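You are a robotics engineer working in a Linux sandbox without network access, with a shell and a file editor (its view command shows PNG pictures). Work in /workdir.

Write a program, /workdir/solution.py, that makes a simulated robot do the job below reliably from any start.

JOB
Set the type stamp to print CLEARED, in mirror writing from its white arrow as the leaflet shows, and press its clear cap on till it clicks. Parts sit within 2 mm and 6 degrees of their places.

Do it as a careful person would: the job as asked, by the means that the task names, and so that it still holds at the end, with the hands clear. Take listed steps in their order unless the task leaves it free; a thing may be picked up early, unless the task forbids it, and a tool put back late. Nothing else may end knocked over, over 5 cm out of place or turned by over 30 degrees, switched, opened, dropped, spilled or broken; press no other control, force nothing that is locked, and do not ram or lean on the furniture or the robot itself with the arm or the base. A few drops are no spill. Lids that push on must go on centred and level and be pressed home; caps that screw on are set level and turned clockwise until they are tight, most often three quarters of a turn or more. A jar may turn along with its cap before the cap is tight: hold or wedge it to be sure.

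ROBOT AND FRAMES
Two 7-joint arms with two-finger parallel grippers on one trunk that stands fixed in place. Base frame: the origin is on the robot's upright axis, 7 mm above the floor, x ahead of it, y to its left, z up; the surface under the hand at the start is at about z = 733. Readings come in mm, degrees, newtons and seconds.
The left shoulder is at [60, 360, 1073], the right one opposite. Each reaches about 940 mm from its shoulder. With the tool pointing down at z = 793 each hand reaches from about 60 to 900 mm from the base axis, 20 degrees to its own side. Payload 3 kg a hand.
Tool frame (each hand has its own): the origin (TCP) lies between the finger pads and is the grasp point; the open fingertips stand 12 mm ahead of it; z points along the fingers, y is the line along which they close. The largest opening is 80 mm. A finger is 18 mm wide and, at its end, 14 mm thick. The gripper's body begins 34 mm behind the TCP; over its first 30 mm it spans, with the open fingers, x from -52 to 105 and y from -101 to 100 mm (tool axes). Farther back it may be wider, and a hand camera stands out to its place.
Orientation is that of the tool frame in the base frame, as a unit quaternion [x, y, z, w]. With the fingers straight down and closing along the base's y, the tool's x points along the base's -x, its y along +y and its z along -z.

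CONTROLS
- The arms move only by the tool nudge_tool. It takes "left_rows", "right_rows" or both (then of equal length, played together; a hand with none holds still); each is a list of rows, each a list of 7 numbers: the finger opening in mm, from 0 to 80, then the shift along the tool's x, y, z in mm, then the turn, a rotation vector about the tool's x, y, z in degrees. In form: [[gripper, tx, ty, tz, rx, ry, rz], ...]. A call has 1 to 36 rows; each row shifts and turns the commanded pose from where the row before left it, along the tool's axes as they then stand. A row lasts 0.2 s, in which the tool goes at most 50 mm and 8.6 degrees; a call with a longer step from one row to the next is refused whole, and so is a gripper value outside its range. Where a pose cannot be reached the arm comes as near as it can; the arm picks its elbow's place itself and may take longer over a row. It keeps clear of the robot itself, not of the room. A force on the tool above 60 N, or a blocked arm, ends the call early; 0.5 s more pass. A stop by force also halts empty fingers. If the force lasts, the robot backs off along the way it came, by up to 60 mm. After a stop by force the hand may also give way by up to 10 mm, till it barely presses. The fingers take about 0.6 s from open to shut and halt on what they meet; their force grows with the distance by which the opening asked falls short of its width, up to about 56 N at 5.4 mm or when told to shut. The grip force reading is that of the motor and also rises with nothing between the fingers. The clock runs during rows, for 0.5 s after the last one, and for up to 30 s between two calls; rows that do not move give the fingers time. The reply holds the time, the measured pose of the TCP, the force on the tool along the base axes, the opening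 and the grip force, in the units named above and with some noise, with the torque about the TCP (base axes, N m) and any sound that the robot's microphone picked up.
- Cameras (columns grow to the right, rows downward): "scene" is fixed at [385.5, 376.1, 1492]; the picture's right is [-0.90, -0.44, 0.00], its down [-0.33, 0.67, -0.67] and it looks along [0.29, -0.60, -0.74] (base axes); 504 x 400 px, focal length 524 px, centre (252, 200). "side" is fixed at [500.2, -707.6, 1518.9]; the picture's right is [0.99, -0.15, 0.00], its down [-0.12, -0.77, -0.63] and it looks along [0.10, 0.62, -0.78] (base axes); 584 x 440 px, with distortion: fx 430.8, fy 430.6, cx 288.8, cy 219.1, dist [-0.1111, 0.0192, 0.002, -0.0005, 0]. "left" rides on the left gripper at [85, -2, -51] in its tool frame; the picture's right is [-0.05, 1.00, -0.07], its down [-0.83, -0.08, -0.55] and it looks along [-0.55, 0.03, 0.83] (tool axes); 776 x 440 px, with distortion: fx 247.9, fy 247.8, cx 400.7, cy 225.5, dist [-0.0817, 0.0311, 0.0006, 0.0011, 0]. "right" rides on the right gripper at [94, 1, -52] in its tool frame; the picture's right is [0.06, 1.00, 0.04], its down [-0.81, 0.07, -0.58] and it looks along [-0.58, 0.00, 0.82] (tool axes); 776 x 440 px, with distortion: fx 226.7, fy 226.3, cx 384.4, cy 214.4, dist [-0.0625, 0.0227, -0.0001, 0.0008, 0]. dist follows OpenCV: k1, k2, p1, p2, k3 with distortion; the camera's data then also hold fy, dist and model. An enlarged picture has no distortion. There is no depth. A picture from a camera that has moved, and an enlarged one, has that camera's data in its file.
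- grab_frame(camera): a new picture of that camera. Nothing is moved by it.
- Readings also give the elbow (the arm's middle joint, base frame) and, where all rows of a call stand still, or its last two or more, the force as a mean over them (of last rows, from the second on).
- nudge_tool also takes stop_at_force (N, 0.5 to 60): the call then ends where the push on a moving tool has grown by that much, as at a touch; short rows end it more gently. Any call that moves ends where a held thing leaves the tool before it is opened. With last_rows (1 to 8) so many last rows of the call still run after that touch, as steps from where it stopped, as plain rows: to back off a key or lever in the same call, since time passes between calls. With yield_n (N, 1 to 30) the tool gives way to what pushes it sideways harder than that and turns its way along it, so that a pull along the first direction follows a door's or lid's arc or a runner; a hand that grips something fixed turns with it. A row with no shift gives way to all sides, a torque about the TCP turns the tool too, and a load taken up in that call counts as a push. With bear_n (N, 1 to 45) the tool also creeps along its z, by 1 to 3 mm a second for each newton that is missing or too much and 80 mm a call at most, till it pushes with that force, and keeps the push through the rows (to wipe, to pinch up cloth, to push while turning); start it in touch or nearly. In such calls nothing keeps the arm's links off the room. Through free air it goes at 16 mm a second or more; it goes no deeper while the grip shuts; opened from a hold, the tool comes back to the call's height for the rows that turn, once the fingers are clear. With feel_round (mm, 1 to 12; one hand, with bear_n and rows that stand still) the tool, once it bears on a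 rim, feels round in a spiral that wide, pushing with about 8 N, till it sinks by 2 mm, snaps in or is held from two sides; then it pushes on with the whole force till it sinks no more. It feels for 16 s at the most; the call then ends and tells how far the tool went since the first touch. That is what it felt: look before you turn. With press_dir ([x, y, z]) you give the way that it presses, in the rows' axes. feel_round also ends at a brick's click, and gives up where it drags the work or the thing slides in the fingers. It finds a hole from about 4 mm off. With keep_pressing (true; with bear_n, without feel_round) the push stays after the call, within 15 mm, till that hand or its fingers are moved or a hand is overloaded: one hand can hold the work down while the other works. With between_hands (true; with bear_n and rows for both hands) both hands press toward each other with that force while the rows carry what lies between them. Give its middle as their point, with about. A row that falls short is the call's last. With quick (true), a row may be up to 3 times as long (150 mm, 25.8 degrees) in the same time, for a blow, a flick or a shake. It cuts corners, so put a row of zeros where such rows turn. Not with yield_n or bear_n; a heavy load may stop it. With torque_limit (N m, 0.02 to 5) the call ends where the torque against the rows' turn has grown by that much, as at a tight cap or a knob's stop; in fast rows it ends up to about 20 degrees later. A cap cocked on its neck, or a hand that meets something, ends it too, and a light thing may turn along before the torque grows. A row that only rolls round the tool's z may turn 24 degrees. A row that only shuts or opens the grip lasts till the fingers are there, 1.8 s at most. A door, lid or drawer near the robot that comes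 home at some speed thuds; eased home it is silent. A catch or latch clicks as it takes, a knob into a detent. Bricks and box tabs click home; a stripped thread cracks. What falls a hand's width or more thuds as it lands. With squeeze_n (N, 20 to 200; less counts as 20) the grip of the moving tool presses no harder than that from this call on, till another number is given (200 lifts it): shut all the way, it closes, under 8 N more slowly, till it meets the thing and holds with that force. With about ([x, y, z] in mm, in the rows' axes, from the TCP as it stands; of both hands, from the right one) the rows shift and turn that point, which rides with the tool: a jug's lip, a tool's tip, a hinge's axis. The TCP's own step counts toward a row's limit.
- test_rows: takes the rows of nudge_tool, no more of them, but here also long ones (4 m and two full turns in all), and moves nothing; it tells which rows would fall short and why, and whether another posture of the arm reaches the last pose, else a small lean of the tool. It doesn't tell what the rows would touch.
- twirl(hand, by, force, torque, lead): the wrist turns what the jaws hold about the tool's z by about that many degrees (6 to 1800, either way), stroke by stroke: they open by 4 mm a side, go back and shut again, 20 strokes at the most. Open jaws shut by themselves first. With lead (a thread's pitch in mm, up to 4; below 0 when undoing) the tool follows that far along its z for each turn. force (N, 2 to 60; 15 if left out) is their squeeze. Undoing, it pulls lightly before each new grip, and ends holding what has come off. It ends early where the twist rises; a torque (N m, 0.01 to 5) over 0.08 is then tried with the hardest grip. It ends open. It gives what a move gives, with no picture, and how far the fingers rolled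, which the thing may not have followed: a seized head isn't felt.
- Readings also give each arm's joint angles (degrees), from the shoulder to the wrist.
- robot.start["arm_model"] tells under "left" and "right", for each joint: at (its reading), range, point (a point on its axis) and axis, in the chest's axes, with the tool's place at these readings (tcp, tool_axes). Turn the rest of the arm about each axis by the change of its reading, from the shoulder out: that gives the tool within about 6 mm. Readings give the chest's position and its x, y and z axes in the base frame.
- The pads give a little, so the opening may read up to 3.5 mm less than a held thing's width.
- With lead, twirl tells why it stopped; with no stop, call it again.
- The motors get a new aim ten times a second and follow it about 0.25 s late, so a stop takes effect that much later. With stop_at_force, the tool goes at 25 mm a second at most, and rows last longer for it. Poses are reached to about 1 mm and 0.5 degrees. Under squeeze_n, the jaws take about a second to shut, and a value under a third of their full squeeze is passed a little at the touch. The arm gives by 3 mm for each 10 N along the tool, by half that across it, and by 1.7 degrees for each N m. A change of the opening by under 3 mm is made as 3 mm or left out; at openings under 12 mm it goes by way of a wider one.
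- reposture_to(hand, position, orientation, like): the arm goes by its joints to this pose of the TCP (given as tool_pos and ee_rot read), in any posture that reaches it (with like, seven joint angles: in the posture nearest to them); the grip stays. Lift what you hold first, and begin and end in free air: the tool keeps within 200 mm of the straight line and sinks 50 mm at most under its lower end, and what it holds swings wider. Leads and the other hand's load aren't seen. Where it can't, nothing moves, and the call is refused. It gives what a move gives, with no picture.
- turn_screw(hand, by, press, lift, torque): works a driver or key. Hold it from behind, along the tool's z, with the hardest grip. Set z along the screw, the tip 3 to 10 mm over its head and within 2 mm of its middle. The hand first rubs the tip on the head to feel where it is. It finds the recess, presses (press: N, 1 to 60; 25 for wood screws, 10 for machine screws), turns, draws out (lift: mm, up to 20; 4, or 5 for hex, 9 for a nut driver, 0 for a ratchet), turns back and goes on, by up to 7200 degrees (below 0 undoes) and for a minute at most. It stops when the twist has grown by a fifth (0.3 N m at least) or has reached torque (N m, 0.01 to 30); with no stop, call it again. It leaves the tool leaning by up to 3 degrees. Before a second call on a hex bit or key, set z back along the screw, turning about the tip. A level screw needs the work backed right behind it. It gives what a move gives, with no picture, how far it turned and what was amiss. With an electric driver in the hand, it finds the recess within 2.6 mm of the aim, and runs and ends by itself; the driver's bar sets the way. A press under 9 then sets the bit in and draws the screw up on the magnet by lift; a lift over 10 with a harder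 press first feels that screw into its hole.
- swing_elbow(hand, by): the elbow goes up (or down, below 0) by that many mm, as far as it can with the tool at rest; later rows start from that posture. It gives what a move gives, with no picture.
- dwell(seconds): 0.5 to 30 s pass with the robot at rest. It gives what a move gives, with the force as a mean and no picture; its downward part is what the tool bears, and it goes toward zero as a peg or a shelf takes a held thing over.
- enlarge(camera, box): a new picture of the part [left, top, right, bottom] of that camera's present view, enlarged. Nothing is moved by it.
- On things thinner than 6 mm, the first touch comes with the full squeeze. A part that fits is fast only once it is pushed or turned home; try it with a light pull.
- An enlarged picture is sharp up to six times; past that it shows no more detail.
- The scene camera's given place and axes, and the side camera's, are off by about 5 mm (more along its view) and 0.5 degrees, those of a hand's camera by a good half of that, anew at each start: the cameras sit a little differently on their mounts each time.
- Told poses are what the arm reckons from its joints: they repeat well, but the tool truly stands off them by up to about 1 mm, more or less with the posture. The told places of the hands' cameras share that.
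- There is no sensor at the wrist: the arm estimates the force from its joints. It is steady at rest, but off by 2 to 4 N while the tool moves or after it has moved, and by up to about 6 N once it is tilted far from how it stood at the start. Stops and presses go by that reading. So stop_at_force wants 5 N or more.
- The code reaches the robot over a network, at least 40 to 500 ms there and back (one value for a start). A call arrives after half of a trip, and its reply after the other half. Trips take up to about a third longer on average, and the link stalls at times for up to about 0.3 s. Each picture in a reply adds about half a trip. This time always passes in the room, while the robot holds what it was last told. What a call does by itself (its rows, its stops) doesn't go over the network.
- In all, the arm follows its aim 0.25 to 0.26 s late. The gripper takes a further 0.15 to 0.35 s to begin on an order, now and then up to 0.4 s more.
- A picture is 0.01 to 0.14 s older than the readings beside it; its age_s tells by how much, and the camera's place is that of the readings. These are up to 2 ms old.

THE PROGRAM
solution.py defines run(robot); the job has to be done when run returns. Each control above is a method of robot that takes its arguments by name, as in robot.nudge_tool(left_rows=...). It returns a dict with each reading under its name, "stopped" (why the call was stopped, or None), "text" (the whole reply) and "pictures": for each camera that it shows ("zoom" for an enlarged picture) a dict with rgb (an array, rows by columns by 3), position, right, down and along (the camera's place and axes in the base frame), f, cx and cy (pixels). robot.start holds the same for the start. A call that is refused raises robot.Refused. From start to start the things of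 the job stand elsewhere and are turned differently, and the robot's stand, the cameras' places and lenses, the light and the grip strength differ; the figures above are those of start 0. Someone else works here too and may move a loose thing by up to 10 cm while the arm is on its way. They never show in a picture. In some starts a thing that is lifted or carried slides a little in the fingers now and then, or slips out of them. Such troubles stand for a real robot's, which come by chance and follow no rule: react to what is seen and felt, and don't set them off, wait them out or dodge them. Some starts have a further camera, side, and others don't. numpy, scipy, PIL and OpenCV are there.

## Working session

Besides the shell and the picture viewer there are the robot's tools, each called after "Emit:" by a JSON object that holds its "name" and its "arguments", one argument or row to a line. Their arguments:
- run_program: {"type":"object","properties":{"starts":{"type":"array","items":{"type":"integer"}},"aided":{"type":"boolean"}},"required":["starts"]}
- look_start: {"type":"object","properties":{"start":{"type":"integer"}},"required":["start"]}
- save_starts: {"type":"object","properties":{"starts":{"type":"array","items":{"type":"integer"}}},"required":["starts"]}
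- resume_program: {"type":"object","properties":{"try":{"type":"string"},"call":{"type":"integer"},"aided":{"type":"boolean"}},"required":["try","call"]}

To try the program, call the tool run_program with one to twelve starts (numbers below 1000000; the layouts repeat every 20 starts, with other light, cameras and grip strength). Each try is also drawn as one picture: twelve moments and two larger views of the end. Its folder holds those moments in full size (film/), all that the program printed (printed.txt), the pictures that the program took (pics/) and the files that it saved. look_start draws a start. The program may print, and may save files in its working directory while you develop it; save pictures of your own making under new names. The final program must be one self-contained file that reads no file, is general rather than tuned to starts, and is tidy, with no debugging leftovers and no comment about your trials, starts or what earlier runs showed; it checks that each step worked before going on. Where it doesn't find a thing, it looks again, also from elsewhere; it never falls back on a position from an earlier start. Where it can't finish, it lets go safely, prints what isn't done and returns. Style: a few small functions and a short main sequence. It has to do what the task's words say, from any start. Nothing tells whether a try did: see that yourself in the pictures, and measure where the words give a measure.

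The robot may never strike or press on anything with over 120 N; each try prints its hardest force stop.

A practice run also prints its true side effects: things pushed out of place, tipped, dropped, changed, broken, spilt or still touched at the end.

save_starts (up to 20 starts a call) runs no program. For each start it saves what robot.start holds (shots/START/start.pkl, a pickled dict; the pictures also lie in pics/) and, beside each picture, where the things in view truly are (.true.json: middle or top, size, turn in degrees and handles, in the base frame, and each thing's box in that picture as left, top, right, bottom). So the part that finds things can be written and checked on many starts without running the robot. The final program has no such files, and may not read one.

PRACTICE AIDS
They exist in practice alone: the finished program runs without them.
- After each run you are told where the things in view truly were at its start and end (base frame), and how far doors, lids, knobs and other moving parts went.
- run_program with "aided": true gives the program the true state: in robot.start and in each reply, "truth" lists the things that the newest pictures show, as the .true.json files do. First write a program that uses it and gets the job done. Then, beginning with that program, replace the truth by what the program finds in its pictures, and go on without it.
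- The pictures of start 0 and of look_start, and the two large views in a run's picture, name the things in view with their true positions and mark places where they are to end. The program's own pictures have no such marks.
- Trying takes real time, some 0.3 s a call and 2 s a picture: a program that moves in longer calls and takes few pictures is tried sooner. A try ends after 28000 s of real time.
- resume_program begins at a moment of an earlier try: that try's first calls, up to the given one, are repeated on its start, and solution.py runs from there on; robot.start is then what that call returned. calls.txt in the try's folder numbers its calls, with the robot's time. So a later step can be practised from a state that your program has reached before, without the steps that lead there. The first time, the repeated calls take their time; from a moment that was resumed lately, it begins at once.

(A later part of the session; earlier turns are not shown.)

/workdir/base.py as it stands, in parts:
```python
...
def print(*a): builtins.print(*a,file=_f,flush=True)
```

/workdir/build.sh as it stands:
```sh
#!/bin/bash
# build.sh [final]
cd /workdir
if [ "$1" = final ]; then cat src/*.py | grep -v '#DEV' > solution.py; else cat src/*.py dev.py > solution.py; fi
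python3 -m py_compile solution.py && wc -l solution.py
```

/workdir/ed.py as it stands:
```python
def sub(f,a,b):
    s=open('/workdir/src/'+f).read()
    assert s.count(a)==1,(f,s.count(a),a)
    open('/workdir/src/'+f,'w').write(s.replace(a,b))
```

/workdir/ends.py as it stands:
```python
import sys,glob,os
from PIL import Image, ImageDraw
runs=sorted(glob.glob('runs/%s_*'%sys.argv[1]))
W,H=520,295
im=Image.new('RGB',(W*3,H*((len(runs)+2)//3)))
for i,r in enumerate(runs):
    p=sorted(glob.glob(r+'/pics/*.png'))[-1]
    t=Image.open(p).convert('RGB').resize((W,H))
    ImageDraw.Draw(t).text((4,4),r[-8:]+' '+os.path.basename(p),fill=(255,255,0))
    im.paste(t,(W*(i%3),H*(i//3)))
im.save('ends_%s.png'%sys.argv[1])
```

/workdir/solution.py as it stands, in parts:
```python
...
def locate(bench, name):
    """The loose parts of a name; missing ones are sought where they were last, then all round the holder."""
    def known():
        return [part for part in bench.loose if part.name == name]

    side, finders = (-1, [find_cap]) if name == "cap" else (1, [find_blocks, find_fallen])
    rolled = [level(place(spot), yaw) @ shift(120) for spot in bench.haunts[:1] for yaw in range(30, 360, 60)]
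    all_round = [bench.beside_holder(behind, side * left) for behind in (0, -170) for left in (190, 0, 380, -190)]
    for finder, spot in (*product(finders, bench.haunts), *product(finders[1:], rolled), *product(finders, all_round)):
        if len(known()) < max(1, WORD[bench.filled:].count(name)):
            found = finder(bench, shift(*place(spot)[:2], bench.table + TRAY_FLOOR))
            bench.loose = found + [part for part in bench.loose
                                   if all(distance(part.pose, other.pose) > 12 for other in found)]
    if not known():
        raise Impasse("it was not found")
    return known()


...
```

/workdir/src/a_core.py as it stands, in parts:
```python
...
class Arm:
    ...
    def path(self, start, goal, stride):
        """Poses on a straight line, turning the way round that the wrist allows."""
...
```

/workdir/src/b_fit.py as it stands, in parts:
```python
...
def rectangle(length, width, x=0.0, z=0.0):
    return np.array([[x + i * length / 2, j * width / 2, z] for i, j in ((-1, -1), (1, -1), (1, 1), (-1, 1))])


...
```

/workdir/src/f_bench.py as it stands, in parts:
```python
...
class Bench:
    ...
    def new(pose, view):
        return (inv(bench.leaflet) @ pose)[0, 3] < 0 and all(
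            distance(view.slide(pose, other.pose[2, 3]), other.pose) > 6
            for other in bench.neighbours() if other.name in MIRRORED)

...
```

View /workdir/ends_030.png

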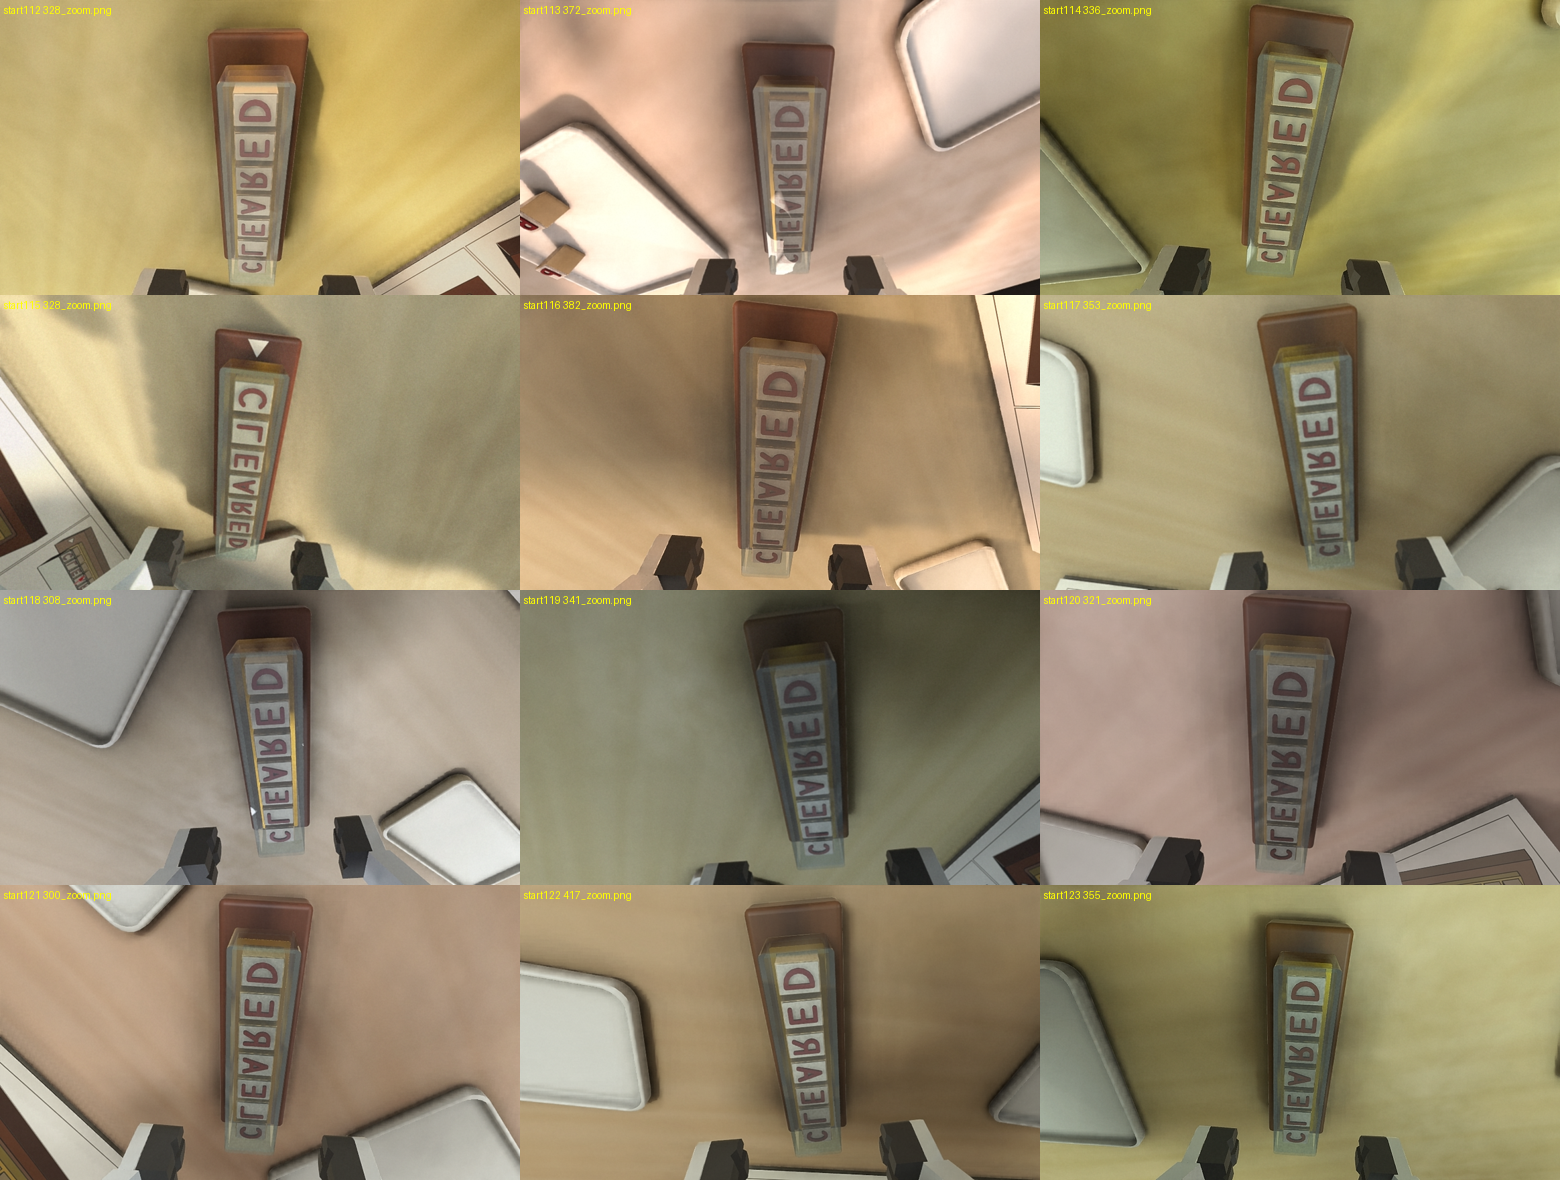

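```bash
cd /workdir && cat > sheet.py <<'EOF'
import sys,glob,os
from PIL import Image, ImageDraw
r=sys.argv[1]; a=int(sys.argv[2]); b=int(sys.argv[3]); n=int(sys.argv[4]) if len(sys.argv)>4 else 8
ps=sorted(glob.glob('runs/'+r+'/pics/*.png'))[a:b]
W=1600//n; H=W*440//776
im=Image.new('RGB',(W*n,H*((len(ps)+n-1)//n)))
for i,p in enumerate(ps):
    t=Image.open(p).convert('RGB').resize((W,H),Image.LANCZOS)
    d=ImageDraw.Draw(t); d.rectangle((0,0,52,12),fill=(0,0,0)); d.text((2,1),'%d:%s'%(a+i,os.path.basename(p)[:3]),fill=(255,255,0))
    im.paste(t,(W*(i%n),H*(i//n)))
im.save('sheet.png')
EOF
python3 sheet.py 030_start122 18 122
```

```text
(no output)
```

View /workdir/sheet.png

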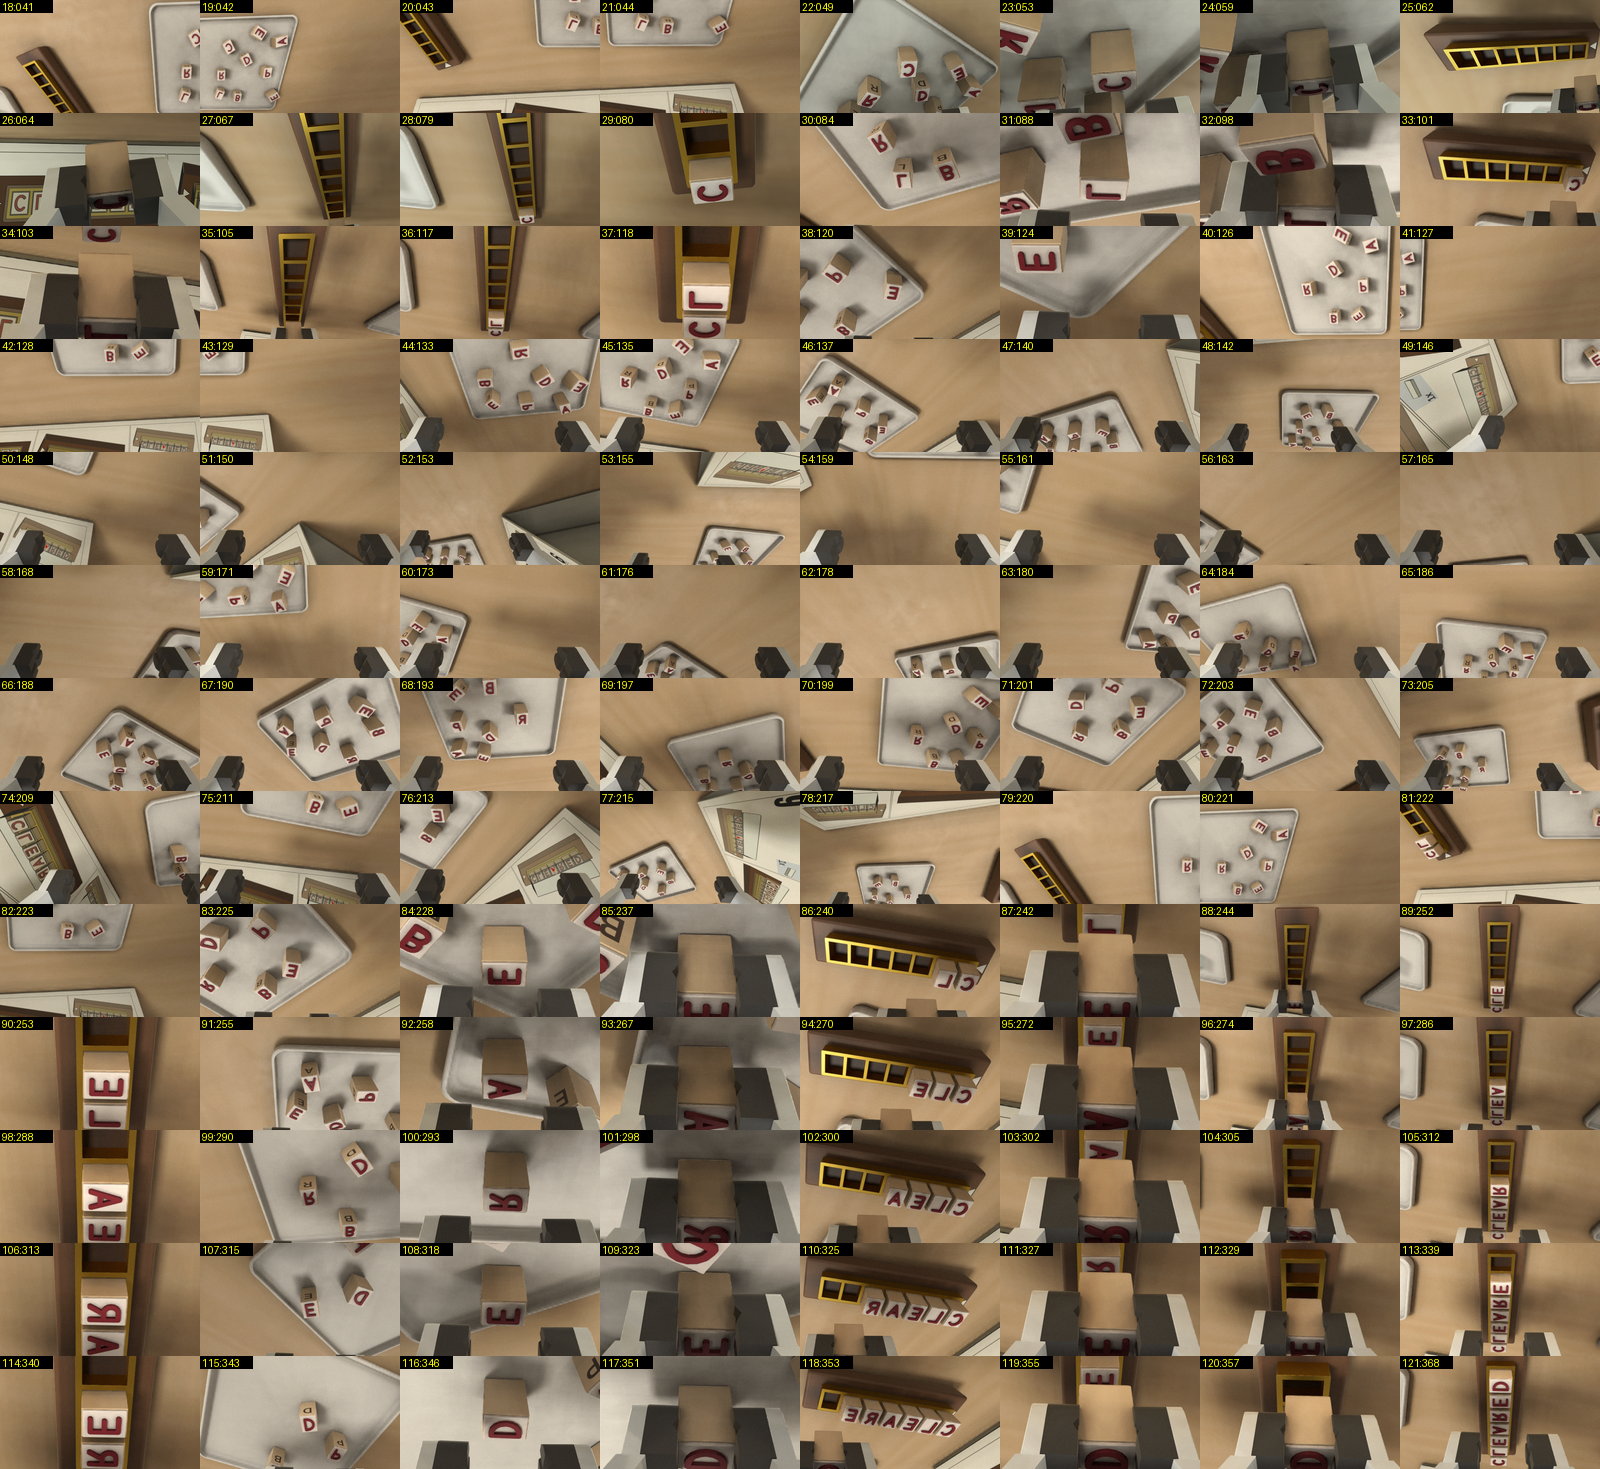

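```bash
cd /workdir && cat > pat.py <<'EOF'
import sys,glob,re
for r in sorted(glob.glob('runs/%s_*'%sys.argv[1])):
    calls=[l.split() for l in open(r+'/calls.txt') if l[0].isdigit()]
    s=''.join({'enlarge':'e','nudge_tool':'n'}.get(c[3],'R') for c in calls)
    nstart=len(glob.glob(r+'/pics/*.png'))-s.count('e')
    tiles=[nstart+s[:m.start()].count('e') for m in re.finditer('eeee',s)]
    print(r[-8:],s.count('e'),'tile searches at pics',tiles)
EOF
python3 pat.py 030
```

```text
start112 92 tile searches at pics [18]
start113 102 tile searches at pics [18]
start114 95 tile searches at pics [18]
start115 101 tile searches at pics [18, 23, 43, 97]
start116 97 tile searches at pics [18]
start117 97 tile searches at pics [18]
start118 87 tile searches at pics [18]
start119 101 tile searches at pics [18, 60, 80]
start120 93 tile searches at pics [18, 72]
start121 87 tile searches at pics [18]
start122 132 tile searches at pics [18, 40, 79]
start123 97 tile searches at pics [18]
```

```bash
cd /workdir && cmp solution.py final_v5.py && cat > sheet2.py <<'EOF'
import sys,glob,os
from PIL import Image, ImageDraw
rows=[a.split(':') for a in sys.argv[1:]]
n=8; W=200; H=113
im=Image.new('RGB',(W*n,H*len(rows)))
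for j,(r,k) in enumerate(rows):
    k=int(k)
    ps=sorted(glob.glob('runs/'+r+'/pics/*.png'))
    for i,idx in enumerate(range(k-4,k+4)):
        t=Image.open(ps[idx]).convert('RGB').resize((W,H),Image.LANCZOS)
        d=ImageDraw.Draw(t); d.rectangle((0,0,60,12),fill=(0,0,0)); d.text((2,1),'%s:%d'%(r[-3:],idx),fill=(255,255,0))
        im.paste(t,(W*i,H*j))
im.save('sheet.png')
EOF
python3 sheet2.py 030_start115:23 030_start115:43 030_start115:97 030_start119:60 030_start119:80 030_start120:72
```

```text
(no output)
```

View /workdir/sheet.png

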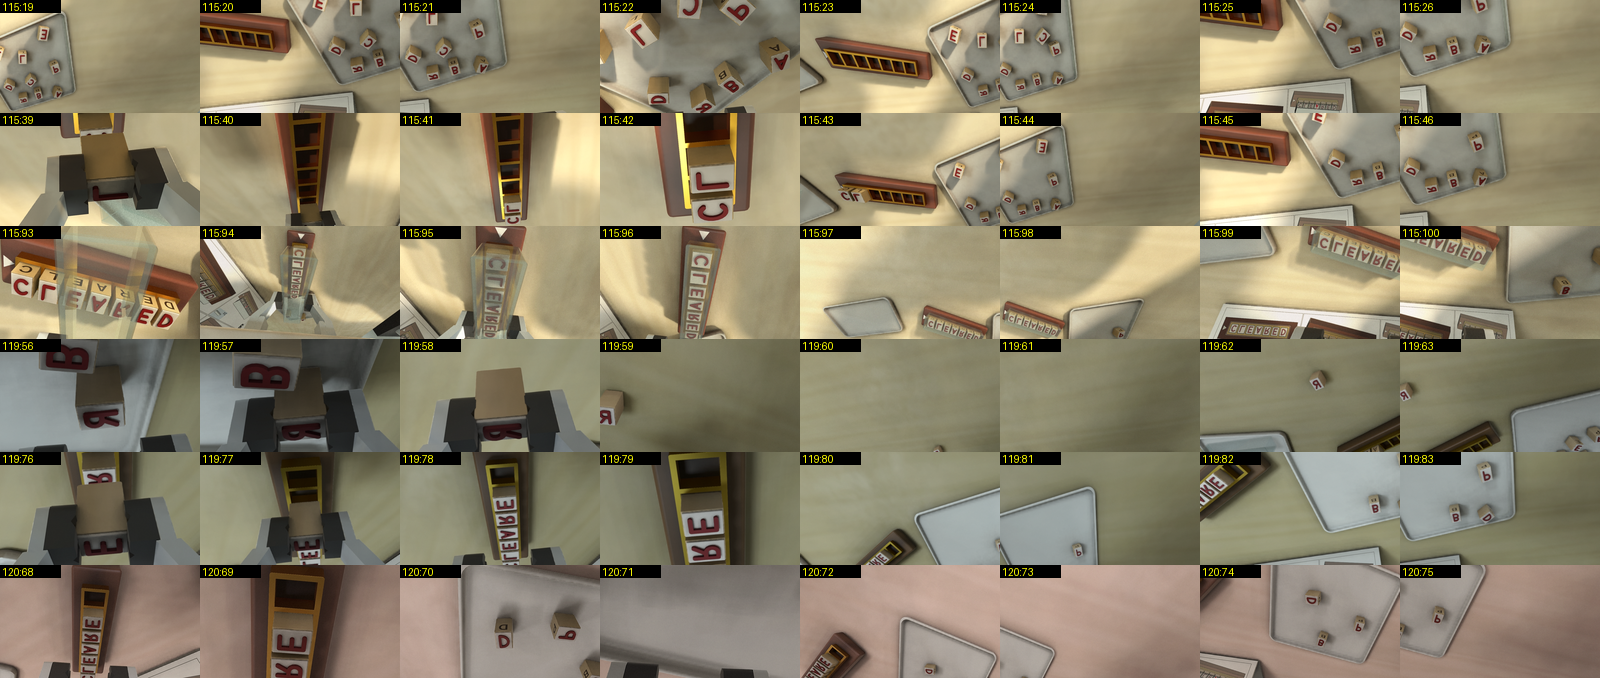

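```bash
cd /workdir && cp -r src src_v5 && grep -ln "all_round" src/*.py && python3 - <<'EOF'
import glob
from ed import sub
f=[p for p in glob.glob('src/*.py') if 'all_round' in open(p).read()][0]
s=open(f).read()
a="""    for finder, spot in (*product(finders, bench.haunts), *product(finders[1:], rolled), *product(finders, all_round)):
"""
b="""    searches = [*product(finders[:1], bench.haunts + all_round[:1]), *product(finders[1:], bench.haunts + rolled),
                *product(finders[:1], all_round[1:]), *product(finders[1:], all_round)]
    for finder, spot in searches:
"""
assert s.count(a)==1
open(f,'w').write(s.replace(a,b))
EOF
./build.sh final && python3 lint.py && diff final_v5.py solution.py; cp solution.py final_v6.py
```

```text
src/f_bench.py
1340 solution.py
unused ['_', '__init__', 'run']
long calibrate 27
long pick 29
long lower_into 27
[] ['        self.red = 100 * np.log((self.rgb[..., 0] + 6) / (self.rgb[..., 1] + 6))', '    lightness = 60 * np.log(fingers.rgb[..., 1] + 10)', '    paleness, hits = np.log((view.rgb[..., 2] + 6) / (view.rgb[..., 0] + 6)), []', '        plan = np.log(view.sample(view.rgb, apply(spot, grid(130, 130, 2.0))) + 10)']
923c923,925
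<     for finder, spot in (*product(finders, bench.haunts), *product(finders[1:], rolled), *product(finders, all_round)):
---
>     searches = [*product(finders[:1], bench.haunts + all_round[:1]), *product(finders[1:], bench.haunts + rolled),
>                 *product(finders[:1], all_round[1:]), *product(finders[1:], all_round)]
>     for finder, spot in searches:
```

Emit:
{"name": "run_program", "arguments": {
  "starts": [124,125,126,127,128,129,130,131,132,133,134,135]
}}

```text
start 124: the program ran to its end; ended at 491 s after 323 calls; force stops 0; side effects: none; picture: runs/031_start124/film.png
truly, at the start (base frame, mm): stamp holder middle [750.0, 66.0, 756.0], turned 79.0 degrees; letter c block middle [666.0, 265.0, 758.0], turned 60.0 degrees; letter l block middle [704.0, 254.0, 758.0], turned 80.0 degrees; letter e block middle [664.0, 216.0, 758.0], turned -127.0 degrees; letter a block middle [620.0, 212.0, 758.0], turned -61.0 degrees; letter r block middle [663.0, 305.0, 758.0], turned 148.0 degrees; letter e block middle [608.0, 275.0, 758.0], turned -171.0 degrees; letter d block middle [629.0, 244.0, 758.0], turned 162.0 degrees; stamp cap middle [772.0, -176.0, 760.0], turned 100.0 degrees; letter p block middle [627.0, 305.0, 758.0], turned -56.0 degrees; type tray middle [651.0, 266.0, 747.0], turned -59.0 degrees; letter b block middle [690.0, 290.0, 758.0], turned -62.0 degrees; cap tray middle [771.0, -166.0, 746.0], turned -73.0 degrees
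truly, at the end (base frame, mm): stamp holder middle [754.0, 63.0, 756.0], turned 79.0 degrees; letter c block middle [765.0, 114.0, 774.0], turned 79.0 degrees; letter l block middle [761.0, 97.0, 774.0], turned 79.0 degrees; letter e block middle [758.0, 80.0, 774.0], turned 79.0 degrees; letter a block middle [754.0, 63.0, 774.0], turned 79.0 degrees; letter r block middle [751.0, 46.0, 774.0], turned 79.0 degrees; letter e block middle [747.0, 29.0, 774.0], turned 79.0 degrees; letter d block middle [744.0, 11.0, 774.0], turned 78.0 degrees; stamp cap middle [754.0, 63.0, 777.0], turned -101.0 degrees; letter p block middle [627.0, 305.0, 758.0], turned -56.0 degrees; type tray middle [651.0, 266.0, 747.0], turned -59.0 degrees; letter b block middle [690.0, 290.0, 758.0], turned -62.0 degrees

start 125: the program ran to its end; ended at 621 s after 328 calls; force stops 0; side effects: none; picture: runs/031_start125/film.png
truly, at the start (base frame, mm): stamp holder middle [681.0, -110.0, 748.0], turned 165.0 degrees; letter c block middle [638.0, 122.0, 749.0], turned 146.0 degrees; letter l block middle [757.0, 127.0, 749.0], turned -131.0 degrees; letter e block middle [677.0, 136.0, 749.0], turned 80.0 degrees; letter a block middle [698.0, 47.0, 749.0], turned -161.0 degrees; letter r block middle [633.0, 90.0, 749.0], turned 74.0 degrees; letter e block middle [739.0, 32.0, 749.0], turned -16.0 degrees; letter d block middle [691.0, 88.0, 749.0], turned 28.0 degrees; stamp cap middle [700.0, -319.0, 751.0], turned -130.0 degrees; cap tray middle [685.0, -323.0, 738.0], turned -127.0 degrees; letter p block middle [714.0, 148.0, 749.0], turned -102.0 degrees; type tray middle [703.0, 104.0, 738.0], turned -105.0 degrees; letter b block middle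 [747.0, 92.0, 749.0], turned -108.0 degrees; type stamp leaflet middle [931.0, -133.0, 866.0], turned -91.0 degrees
truly, at the end (base frame, mm): stamp holder middle [685.0, -109.0, 748.0], turned 164.0 degrees; letter c block middle [635.0, -95.0, 765.0], turned 165.0 degrees; letter l block middle [652.0, -100.0, 765.0], turned 164.0 degrees; letter e block middle [668.0, -104.0, 765.0], turned 164.0 degrees; letter a block middle [684.0, -109.0, 765.0], turned 164.0 degrees; letter r block middle [701.0, -114.0, 765.0], turned 164.0 degrees; letter e block middle [718.0, -118.0, 765.0], turned 164.0 degrees; letter d block middle [734.0, -123.0, 765.0], turned 165.0 degrees; stamp cap middle [685.0, -109.0, 768.0], turned -16.0 degrees; cap tray middle [685.0, -323.0, 738.0], turned -127.0 degrees

start 126: the program ran to its end; ended at 586 s after 304 calls; force stops 0; side effects: none; picture: runs/031_start126/film.png
truly, at the start (base frame, mm): stamp holder middle [628.0, -147.0, 749.0], turned -15.0 degrees; letter c block middle [568.0, 61.0, 751.0], turned -11.0 degrees; letter l block middle [642.0, 160.0, 751.0], turned -48.0 degrees; letter e block middle [630.0, 67.0, 751.0], turned 83.0 degrees; letter a block middle [535.0, 162.0, 751.0], turned 24.0 degrees; letter r block middle [532.0, 120.0, 751.0], turned 49.0 degrees; letter e block middle [527.0, 61.0, 751.0], turned 83.0 degrees; letter d block middle [606.0, 100.0, 751.0], turned -179.0 degrees; stamp cap middle [608.0, -332.0, 753.0], turned 91.0 degrees; letter p block middle [608.0, 167.0, 751.0], turned -96.0 degrees; letter b block middle [650.0, 109.0, 751.0], turned -102.0 degrees; type tray middle [599.0, 117.0, 740.0], turned -99.0 degrees; type stamp leaflet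 middle [828.0, -184.0, 866.0], turned -99.0 degrees; cap tray middle [593.0, -339.0, 739.0], turned -93.0 degrees
truly, at the end (base frame, mm): stamp holder middle [630.0, -148.0, 749.0], turned -14.0 degrees; letter c block middle [681.0, -160.0, 767.0], turned -14.0 degrees; letter l block middle [664.0, -156.0, 767.0], turned -14.0 degrees; letter e block middle [595.0, -139.0, 767.0], turned -14.0 degrees; letter a block middle [629.0, -147.0, 767.0], turned -14.0 degrees; letter r block middle [612.0, -143.0, 767.0], turned -14.0 degrees; letter e block middle [647.0, -152.0, 767.0], turned -14.0 degrees; letter d block middle [578.0, -134.0, 767.0], turned -14.0 degrees; stamp cap middle [630.0, -148.0, 770.0], turned -14.0 degrees; cap tray middle [593.0, -339.0, 739.0], turned -93.0 degrees; letter p block middle [608.0, 167.0, 751.0], turned -96.0 degrees

start 127: the program ran to its end; ended at 446 s after 275 calls; force stops 0; side effects: none; picture: runs/031_start127/film.png
truly, at the start (base frame, mm): stamp holder middle [683.0, -17.0, 754.0], turned 43.0 degrees; letter c block middle [586.0, 197.0, 755.0], turned -41.0 degrees; letter l block middle [566.0, 232.0, 755.0], turned 91.0 degrees; letter e block middle [633.0, 200.0, 755.0], turned 112.0 degrees; letter a block middle [644.0, 143.0, 755.0], turned -53.0 degrees; letter r block middle [700.0, 159.0, 755.0], turned 6.0 degrees; letter e block middle [579.0, 141.0, 755.0], turned 124.0 degrees; letter d block middle [666.0, 231.0, 755.0], turned -124.0 degrees; stamp cap middle [747.0, -191.0, 757.0], turned 115.0 degrees; letter p block middle [625.0, 230.0, 755.0], turned -74.0 degrees; cap tray middle [739.0, -194.0, 745.0], turned -61.0 degrees; type tray middle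 [636.0, 182.0, 745.0], turned -77.0 degrees; letter b block middle [683.0, 193.0, 755.0], turned -80.0 degrees; type stamp leaflet middle [914.0, 85.0, 872.0], turned -69.0 degrees
truly, at the end (base frame, mm): stamp holder middle [682.0, -17.0, 754.0], turned 43.0 degrees; letter c block middle [720.0, 18.0, 771.0], turned 43.0 degrees; letter l block middle [707.0, 6.0, 771.0], turned 43.0 degrees; letter e block middle [658.0, -40.0, 771.0], turned 43.0 degrees; letter a block middle [683.0, -17.0, 771.0], turned 43.0 degrees; letter r block middle [670.0, -29.0, 771.0], turned 43.0 degrees; letter e block middle [695.0, -6.0, 771.0], turned 43.0 degrees; letter d block middle [645.0, -52.0, 771.0], turned 43.0 degrees; stamp cap middle [682.0, -17.0, 773.0], turned 43.0 degrees; letter p block middle [625.0, 230.0, 755.0], turned -74.0 degrees

start 128: the program ran to its end; ended at 579 s after 310 calls; force stops 0; side effects: none; picture: runs/031_start128/film.png
truly, at the start (base frame, mm): stamp holder middle [636.0, -1.0, 752.0], turned -179.0 degrees; letter c block middle [589.0, 214.0, 754.0], turned 19.0 degrees; letter l block middle [615.0, 172.0, 754.0], turned -129.0 degrees; letter e block middle [610.0, 263.0, 754.0], turned -13.0 degrees; letter a block middle [657.0, 150.0, 754.0], turned -44.0 degrees; letter r block middle [634.0, 212.0, 754.0], turned -97.0 degrees; letter e block middle [686.0, 178.0, 754.0], turned 166.0 degrees; letter d block middle [708.0, 254.0, 754.0], turned -99.0 degrees; stamp cap middle [663.0, -137.0, 756.0], turned -88.0 degrees; cap tray middle [679.0, -140.0, 743.0], turned -80.0 degrees; letter p block middle [650.0, 256.0, 754.0], turned -77.0 degrees; type tray middle [657.0, 212.0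, 744.0], turned -80.0 degrees; letter b block middle [701.0, 220.0, 754.0], turned -83.0 degrees; type stamp leaflet middle [892.0, 114.0, 870.0], turned -85.0 degrees
truly, at the end (base frame, mm): stamp holder middle [643.0, -3.0, 752.0], turned -178.0 degrees; letter c block middle [591.0, -5.0, 770.0], turned -178.0 degrees; letter l block middle [609.0, -4.0, 770.0], turned -178.0 degrees; letter e block middle [626.0, -3.0, 770.0], turned -178.0 degrees; letter a block middle [643.0, -3.0, 770.0], turned -178.0 degrees; letter r block middle [661.0, -2.0, 770.0], turned -177.0 degrees; letter e block middle [678.0, -2.0, 770.0], turned -178.0 degrees; letter d block middle [695.0, -1.0, 770.0], turned -178.0 degrees; stamp cap middle [643.0, -3.0, 773.0], turned 2.0 degrees; letter p block middle [650.0, 256.0, 754.0], turned -77.0 degrees; type tray middle [657.0, 212.0, 744.0], turned -80.0 degrees

start 129: the program ran to its end; ended at 567 s after 333 calls; force stops 0; side effects: none; picture: runs/031_start129/film.png
truly, at the start (base frame, mm): stamp holder middle [717.0, -36.0, 747.0], turned -170.0 degrees; letter c block middle [635.0, 206.0, 748.0], turned -81.0 degrees; letter l block middle [688.0, 166.0, 748.0], turned 135.0 degrees; letter e block middle [574.0, 220.0, 748.0], turned -172.0 degrees; letter a block middle [601.0, 128.0, 748.0], turned -174.0 degrees; letter r block middle [606.0, 167.0, 748.0], turned 55.0 degrees; letter e block middle [672.0, 239.0, 748.0], turned 169.0 degrees; letter d block middle [637.0, 149.0, 748.0], turned 125.0 degrees; stamp cap middle [809.0, -237.0, 750.0], turned -46.0 degrees; letter p block middle [633.0, 242.0, 748.0], turned -73.0 degrees; type tray middle [644.0, 198.0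, 737.0], turned -76.0 degrees; letter b block middle [688.0, 209.0, 748.0], turned -79.0 degrees; cap tray middle [809.0, -237.0, 737.0], turned -63.0 degrees
truly, at the end (base frame, mm): stamp holder middle [717.0, -37.0, 747.0], turned -169.0 degrees; letter c block middle [667.0, -46.0, 764.0], turned -169.0 degrees; letter l block middle [684.0, -43.0, 764.0], turned -169.0 degrees; letter e block middle [700.0, -39.0, 764.0], turned -169.0 degrees; letter a block middle [718.0, -37.0, 764.0], turned -169.0 degrees; letter r block middle [734.0, -33.0, 764.0], turned -170.0 degrees; letter e block middle [751.0, -30.0, 764.0], turned -169.0 degrees; letter d block middle [768.0, -27.0, 764.0], turned -169.0 degrees; stamp cap middle [717.0, -37.0, 767.0], turned 11.0 degrees; letter p block middle [633.0, 242.0, 748.0], turned -73.0 degrees

start 130: the program ran to its end; ended at 464 s after 286 calls; force stops 0; side effects: none; picture: runs/031_start130/film.png
truly, at the start (base frame, mm): stamp holder middle [676.0, -13.0, 754.0], turned -48.0 degrees; letter c block middle [696.0, 102.0, 756.0], turned 66.0 degrees; letter l block middle [624.0, 239.0, 756.0], turned 19.0 degrees; letter e block middle [722.0, 203.0, 756.0], turned 17.0 degrees; letter a block middle [657.0, 125.0, 756.0], turned 74.0 degrees; letter r block middle [607.0, 115.0, 756.0], turned -162.0 degrees; letter e block middle [629.0, 184.0, 756.0], turned 141.0 degrees; letter d block middle [677.0, 160.0, 756.0], turned 124.0 degrees; stamp cap middle [760.0, -162.0, 757.0], turned -38.0 degrees; letter p block middle [674.0, 221.0, 756.0], turned -91.0 degrees; cap tray middle [768.0, -172.0, 746.0], turned -62.0 degrees; type tray middle [670.0, 171.0,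 746.0], turned -94.0 degrees; letter b block middle [721.0, 167.0, 756.0], turned -97.0 degrees; type stamp leaflet middle [934.0, -33.0, 873.0], turned -74.0 degrees
truly, at the end (base frame, mm): stamp holder middle [685.0, -19.0, 754.0], turned -49.0 degrees; letter c block middle [716.0, -55.0, 770.0], turned -49.0 degrees; letter l block middle [706.0, -43.0, 770.0], turned -49.0 degrees; letter e block middle [695.0, -31.0, 770.0], turned -49.0 degrees; letter a block middle [685.0, -19.0, 770.0], turned -49.0 degrees; letter r block middle [674.0, -7.0, 770.0], turned -49.0 degrees; letter e block middle [664.0, 5.0, 770.0], turned -49.0 degrees; letter d block middle [653.0, 17.0, 770.0], turned -49.0 degrees; stamp cap middle [685.0, -19.0, 772.0], turned 131.0 degrees; letter p block middle [674.0, 221.0, 756.0], turned -91.0 degrees

start 131: the program ran to its end; ended at 487 s after 324 calls; force stops 0; side effects: none; picture: runs/031_start131/film.png
truly, at the start (base frame, mm): stamp holder middle [615.0, 21.0, 749.0], turned 165.0 degrees; letter c block middle [668.0, 161.0, 750.0], turned -65.0 degrees; letter l block middle [669.0, 245.0, 750.0], turned -141.0 degrees; letter e block middle [642.0, 147.0, 750.0], turned 30.0 degrees; letter a block middle [636.0, 186.0, 750.0], turned 177.0 degrees; letter r block middle [596.0, 209.0, 750.0], turned -31.0 degrees; letter e block middle [585.0, 128.0, 750.0], turned 164.0 degrees; letter d block middle [564.0, 228.0, 750.0], turned 158.0 degrees; stamp cap middle [564.0, -206.0, 752.0], turned 55.0 degrees; cap tray middle [579.0, -217.0, 739.0], turned -124.0 degrees; letter p block middle [630.0, 245.0, 750.0], turned -85.0 degrees; type tray middle [632.0, 197.0, 739.0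], turned -88.0 degrees; type stamp leaflet middle [876.0, -11.0, 867.0], turned -93.0 degrees; letter b block middle [680.0, 199.0, 750.0], turned -91.0 degrees
truly, at the end (base frame, mm): stamp holder middle [614.0, 22.0, 749.0], turned 165.0 degrees; letter c block middle [563.0, 35.0, 767.0], turned 165.0 degrees; letter l block middle [580.0, 31.0, 767.0], turned 165.0 degrees; letter e block middle [648.0, 13.0, 767.0], turned 165.0 degrees; letter a block middle [614.0, 22.0, 767.0], turned 165.0 degrees; letter r block middle [631.0, 18.0, 767.0], turned 165.0 degrees; letter e block middle [597.0, 27.0, 767.0], turned 165.0 degrees; letter d block middle [664.0, 9.0, 767.0], turned 165.0 degrees; stamp cap middle [614.0, 22.0, 769.0], turned 165.0 degrees; cap tray middle [579.0, -217.0, 739.0], turned -124.0 degrees; letter p block middle [630.0, 245.0, 750.0], turned -85.0 degrees; type tray middle [632.0, 197.0, 739.0], turned -88.0 degrees

start 132: the program ran to its end; ended at 478 s after 281 calls; force stops 0; side effects: none; picture: runs/031_start132/film.png
truly, at the start (base frame, mm): stamp holder middle [660.0, 70.0, 761.0], turned -57.0 degrees; letter c block middle [568.0, 245.0, 763.0], turned 60.0 degrees; letter l block middle [659.0, 242.0, 763.0], turned -10.0 degrees; letter e block middle [649.0, 302.0, 763.0], turned -13.0 degrees; letter a block middle [628.0, 244.0, 763.0], turned 69.0 degrees; letter r block middle [705.0, 323.0, 763.0], turned 152.0 degrees; letter e block middle [590.0, 299.0, 763.0], turned -146.0 degrees; letter d block middle [594.0, 350.0, 763.0], turned 41.0 degrees; stamp cap middle [742.0, -140.0, 765.0], turned -60.0 degrees; cap tray middle [730.0, -151.0, 753.0], turned -74.0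 degrees; letter p block middle [648.0, 343.0, 763.0], turned -102.0 degrees; type tray middle [637.0, 298.0, 753.0], turned -105.0 degrees; letter b block middle [681.0, 287.0, 763.0], turned -108.0 degrees
truly, at the end (base frame, mm): stamp holder middle [663.0, 70.0, 761.0], turned -56.0 degrees; letter c block middle [690.0, 29.0, 778.0], turned -56.0 degrees; letter l block middle [681.0, 43.0, 778.0], turned -56.0 degrees; letter e block middle [672.0, 57.0, 778.0], turned -56.0 degrees; letter a block middle [663.0, 70.0, 778.0], turned -56.0 degrees; letter r block middle [654.0, 84.0, 778.0], turned -56.0 degrees; letter e block middle [645.0, 97.0, 778.0], turned -56.0 degrees; letter d block middle [636.0, 111.0, 778.0], turned -56.0 degrees; stamp cap middle [663.0, 70.0, 780.0], turned 124.0 degrees; letter p block middle [648.0, 343.0, 763.0], turned -102.0 degrees; type tray middle [637.0, 298.0, 753.0], turned -105.0 degrees; letter b block middle [681.0, 287.0, 763.0], turned -108.0 degrees

start 133: the program ran to its end; ended at 605 s after 373 calls; force stops 0; side effects: none; picture: runs/031_start133/film.png
truly, at the start (base frame, mm): stamp holder middle [566.0, 54.0, 754.0], turned 146.0 degrees; letter c block middle [599.0, 248.0, 755.0], turned 145.0 degrees; letter l block middle [648.0, 193.0, 755.0], turned 13.0 degrees; letter e block middle [548.0, 306.0, 755.0], turned -78.0 degrees; letter a block middle [551.0, 249.0, 755.0], turned -16.0 degrees; letter r block middle [603.0, 180.0, 755.0], turned 25.0 degrees; letter e block middle [537.0, 194.0, 755.0], turned -79.0 degrees; letter d block middle [669.0, 254.0, 755.0], turned 116.0 degrees; stamp cap middle [555.0, -146.0, 758.0], turned 105.0 degrees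; letter p block middle [610.0, 280.0, 755.0], turned -97.0 degrees; cap tray middle [566.0, -129.0, 744.0], turned -88.0 degrees; type tray middle [603.0, 234.0, 744.0], turned -100.0 degrees; letter b block middle [648.0, 226.0, 755.0], turned -103.0 degrees; type stamp leaflet middle [807.0, -6.0, 871.0], turned -93.0 degrees
truly, at the end (base frame, mm): stamp holder middle [568.0, 54.0, 754.0], turned 146.0 degrees; letter c block middle [524.0, 84.0, 772.0], turned 146.0 degrees; letter l block middle [538.0, 74.0, 772.0], turned 146.0 degrees; letter e block middle [553.0, 64.0, 772.0], turned 146.0 degrees; letter a block middle [568.0, 54.0, 772.0], turned 146.0 degrees; letter r block middle [583.0, 45.0, 772.0], turned 147.0 degrees; letter e block middle [597.0, 34.0, 772.0], turned 146.0 degrees; letter d block middle [612.0, 24.0, 772.0], turned 146.0 degrees; stamp cap middle [568.0, 54.0, 774.0], turned 146.0 degrees; letter p block middle [610.0, 279.0, 755.0], turned -97.0 degrees; type tray middle [603.0, 234.0, 744.0], turned -100.0 degrees; letter b block middle [648.0, 226.0, 755.0], turned -103.0 degrees

start 134: the program ran to its end; ended at 454 s after 288 calls; force stops 0; side effects: none; picture: runs/031_start134/film.png
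truly, at the start (base frame, mm): stamp holder middle [615.0, -99.0, 749.0], turned 156.0 degrees; letter c block middle [666.0, 168.0, 751.0], turned 151.0 degrees; letter l block middle [571.0, 171.0, 751.0], turned 2.0 degrees; letter e block middle [601.0, 101.0, 751.0], turned 107.0 degrees; letter a block middle [654.0, 52.0, 751.0], turned 67.0 degrees; letter r block middle [625.0, 66.0, 751.0], turned 130.0 degrees; letter e block middle [577.0, 57.0, 751.0], turned 44.0 degrees; letter d block middle [588.0, 129.0, 751.0], turned -99.0 degrees; stamp cap middle [655.0, -331.0, 753.0], turned -106.0 degrees; letter p block middle [627.0, 161.0, 751.0], turned -92.0 degrees; letter b block middle [667.0, 112.0, 751.0], turned -98.0 degrees; type tray middle [623.0, 116.0, 741.0], turned -95.0 degrees; type stamp leaflet middle [863.0, -36.0, 868.0], turned -91.0 degrees; cap tray middle [674.0, -329.0, 741.0], turned -103.0 degrees
truly, at the end (base frame, mm): stamp holder middle [616.0, -100.0, 749.0], turned 156.0 degrees; letter c block middle [569.0, -79.0, 767.0], turned 156.0 degrees; letter l block middle [585.0, -87.0, 767.0], turned 156.0 degrees; letter e block middle [648.0, -115.0, 767.0], turned 156.0 degrees; letter a block middle [616.0, -100.0, 767.0], turned 156.0 degrees; letter r block middle [632.0, -107.0, 767.0], turned 156.0 degrees; letter e block middle [601.0, -94.0, 767.0], turned 156.0 degrees; letter d block middle [663.0, -121.0, 767.0], turned 156.0 degrees; stamp cap middle [616.0, -100.0, 769.0], turned -24.0 degrees; cap tray middle [674.0, -329.0, 741.0], turned -103.0 degrees

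start 135: the program ran to its end; ended at 492 s after 302 calls; force stops 0; side effects: none; picture: runs/031_start135/film.png
truly, at the start (base frame, mm): stamp holder middle [604.0, -51.0, 747.0], turned -103.0 degrees; letter c block middle [634.0, 139.0, 749.0], turned 48.0 degrees; letter l block middle [586.0, 127.0, 749.0], turned -94.0 degrees; letter e block middle [550.0, 164.0, 749.0], turned 80.0 degrees; letter a block middle [670.0, 197.0, 749.0], turned -105.0 degrees; letter r block middle [677.0, 120.0, 749.0], turned 8.0 degrees; letter e block middle [574.0, 85.0, 749.0], turned -116.0 degrees; letter d block middle [641.0, 94.0, 749.0], turned -36.0 degrees; stamp cap middle [615.0, -280.0, 751.0], turned -56.0 degrees; letter p block middle [610.0, 188.0, 749.0], turned -71.0 degrees; type tray middle [623.0, 142.0, 738.0], turned -74.0 degrees; letter b block middle [668.0, 155.0, 749.0], turned -77.0 degrees; cap tray middle [615.0, -280.0, 738.0], turned -76.0 degrees; type stamp leaflet middle [851.0, -102.0, 865.0], turned -88.0 degrees
truly, at the end (base frame, mm): stamp holder middle [605.0, -50.0, 747.0], turned -104.0 degrees; letter c block middle [592.0, -102.0, 766.0], turned -104.0 degrees; letter l block middle [596.0, -85.0, 766.0], turned -104.0 degrees; letter e block middle [613.0, -15.0, 766.0], turned -104.0 degrees; letter a block middle [605.0, -50.0, 766.0], turned -104.0 degrees; letter r block middle [609.0, -33.0, 766.0], turned -104.0 degrees; letter e block middle [600.0, -67.0, 766.0], turned -104.0 degrees; letter d block middle [618.0, 2.0, 766.0], turned -104.0 degrees; stamp cap middle [605.0, -50.0, 768.0], turned -104.0 degrees; cap tray middle [615.0, -280.0, 738.0], turned -76.0 degrees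; letter p block middle [610.0, 188.0, 749.0], turned -71.0 degrees
```

```bash
cd /workdir && for d in runs/031_*; do echo "$d printed:[$(cat $d/printed.txt)]"; done; python3 pat.py 031; python3 ends.py 031; cmp solution.py runs/031_start135/solution.py && echo same
```

```text
runs/031_start124 printed:[]
runs/031_start125 printed:[]
runs/031_start126 printed:[]
runs/031_start127 printed:[]
runs/031_start128 printed:[]
runs/031_start129 printed:[]
runs/031_start130 printed:[]
runs/031_start131 printed:[]
runs/031_start132 printed:[]
runs/031_start133 printed:[]
runs/031_start134 printed:[]
runs/031_start135 printed:[]
start124 101 tile searches at pics [18]
start125 103 tile searches at pics [18, 45]
start126 107 tile searches at pics [18, 38, 42, 46, 50, 54]
start127 87 tile searches at pics [18]
start128 92 tile searches at pics [18]
start129 102 tile searches at pics [18]
start130 87 tile searches at pics [18]
start131 97 tile searches at pics [18]
start132 92 tile searches at pics [18]
start133 113 tile searches at pics [18, 58]
start134 92 tile searches at pics [18]
start135 98 tile searches at pics [18, 48]
same
```

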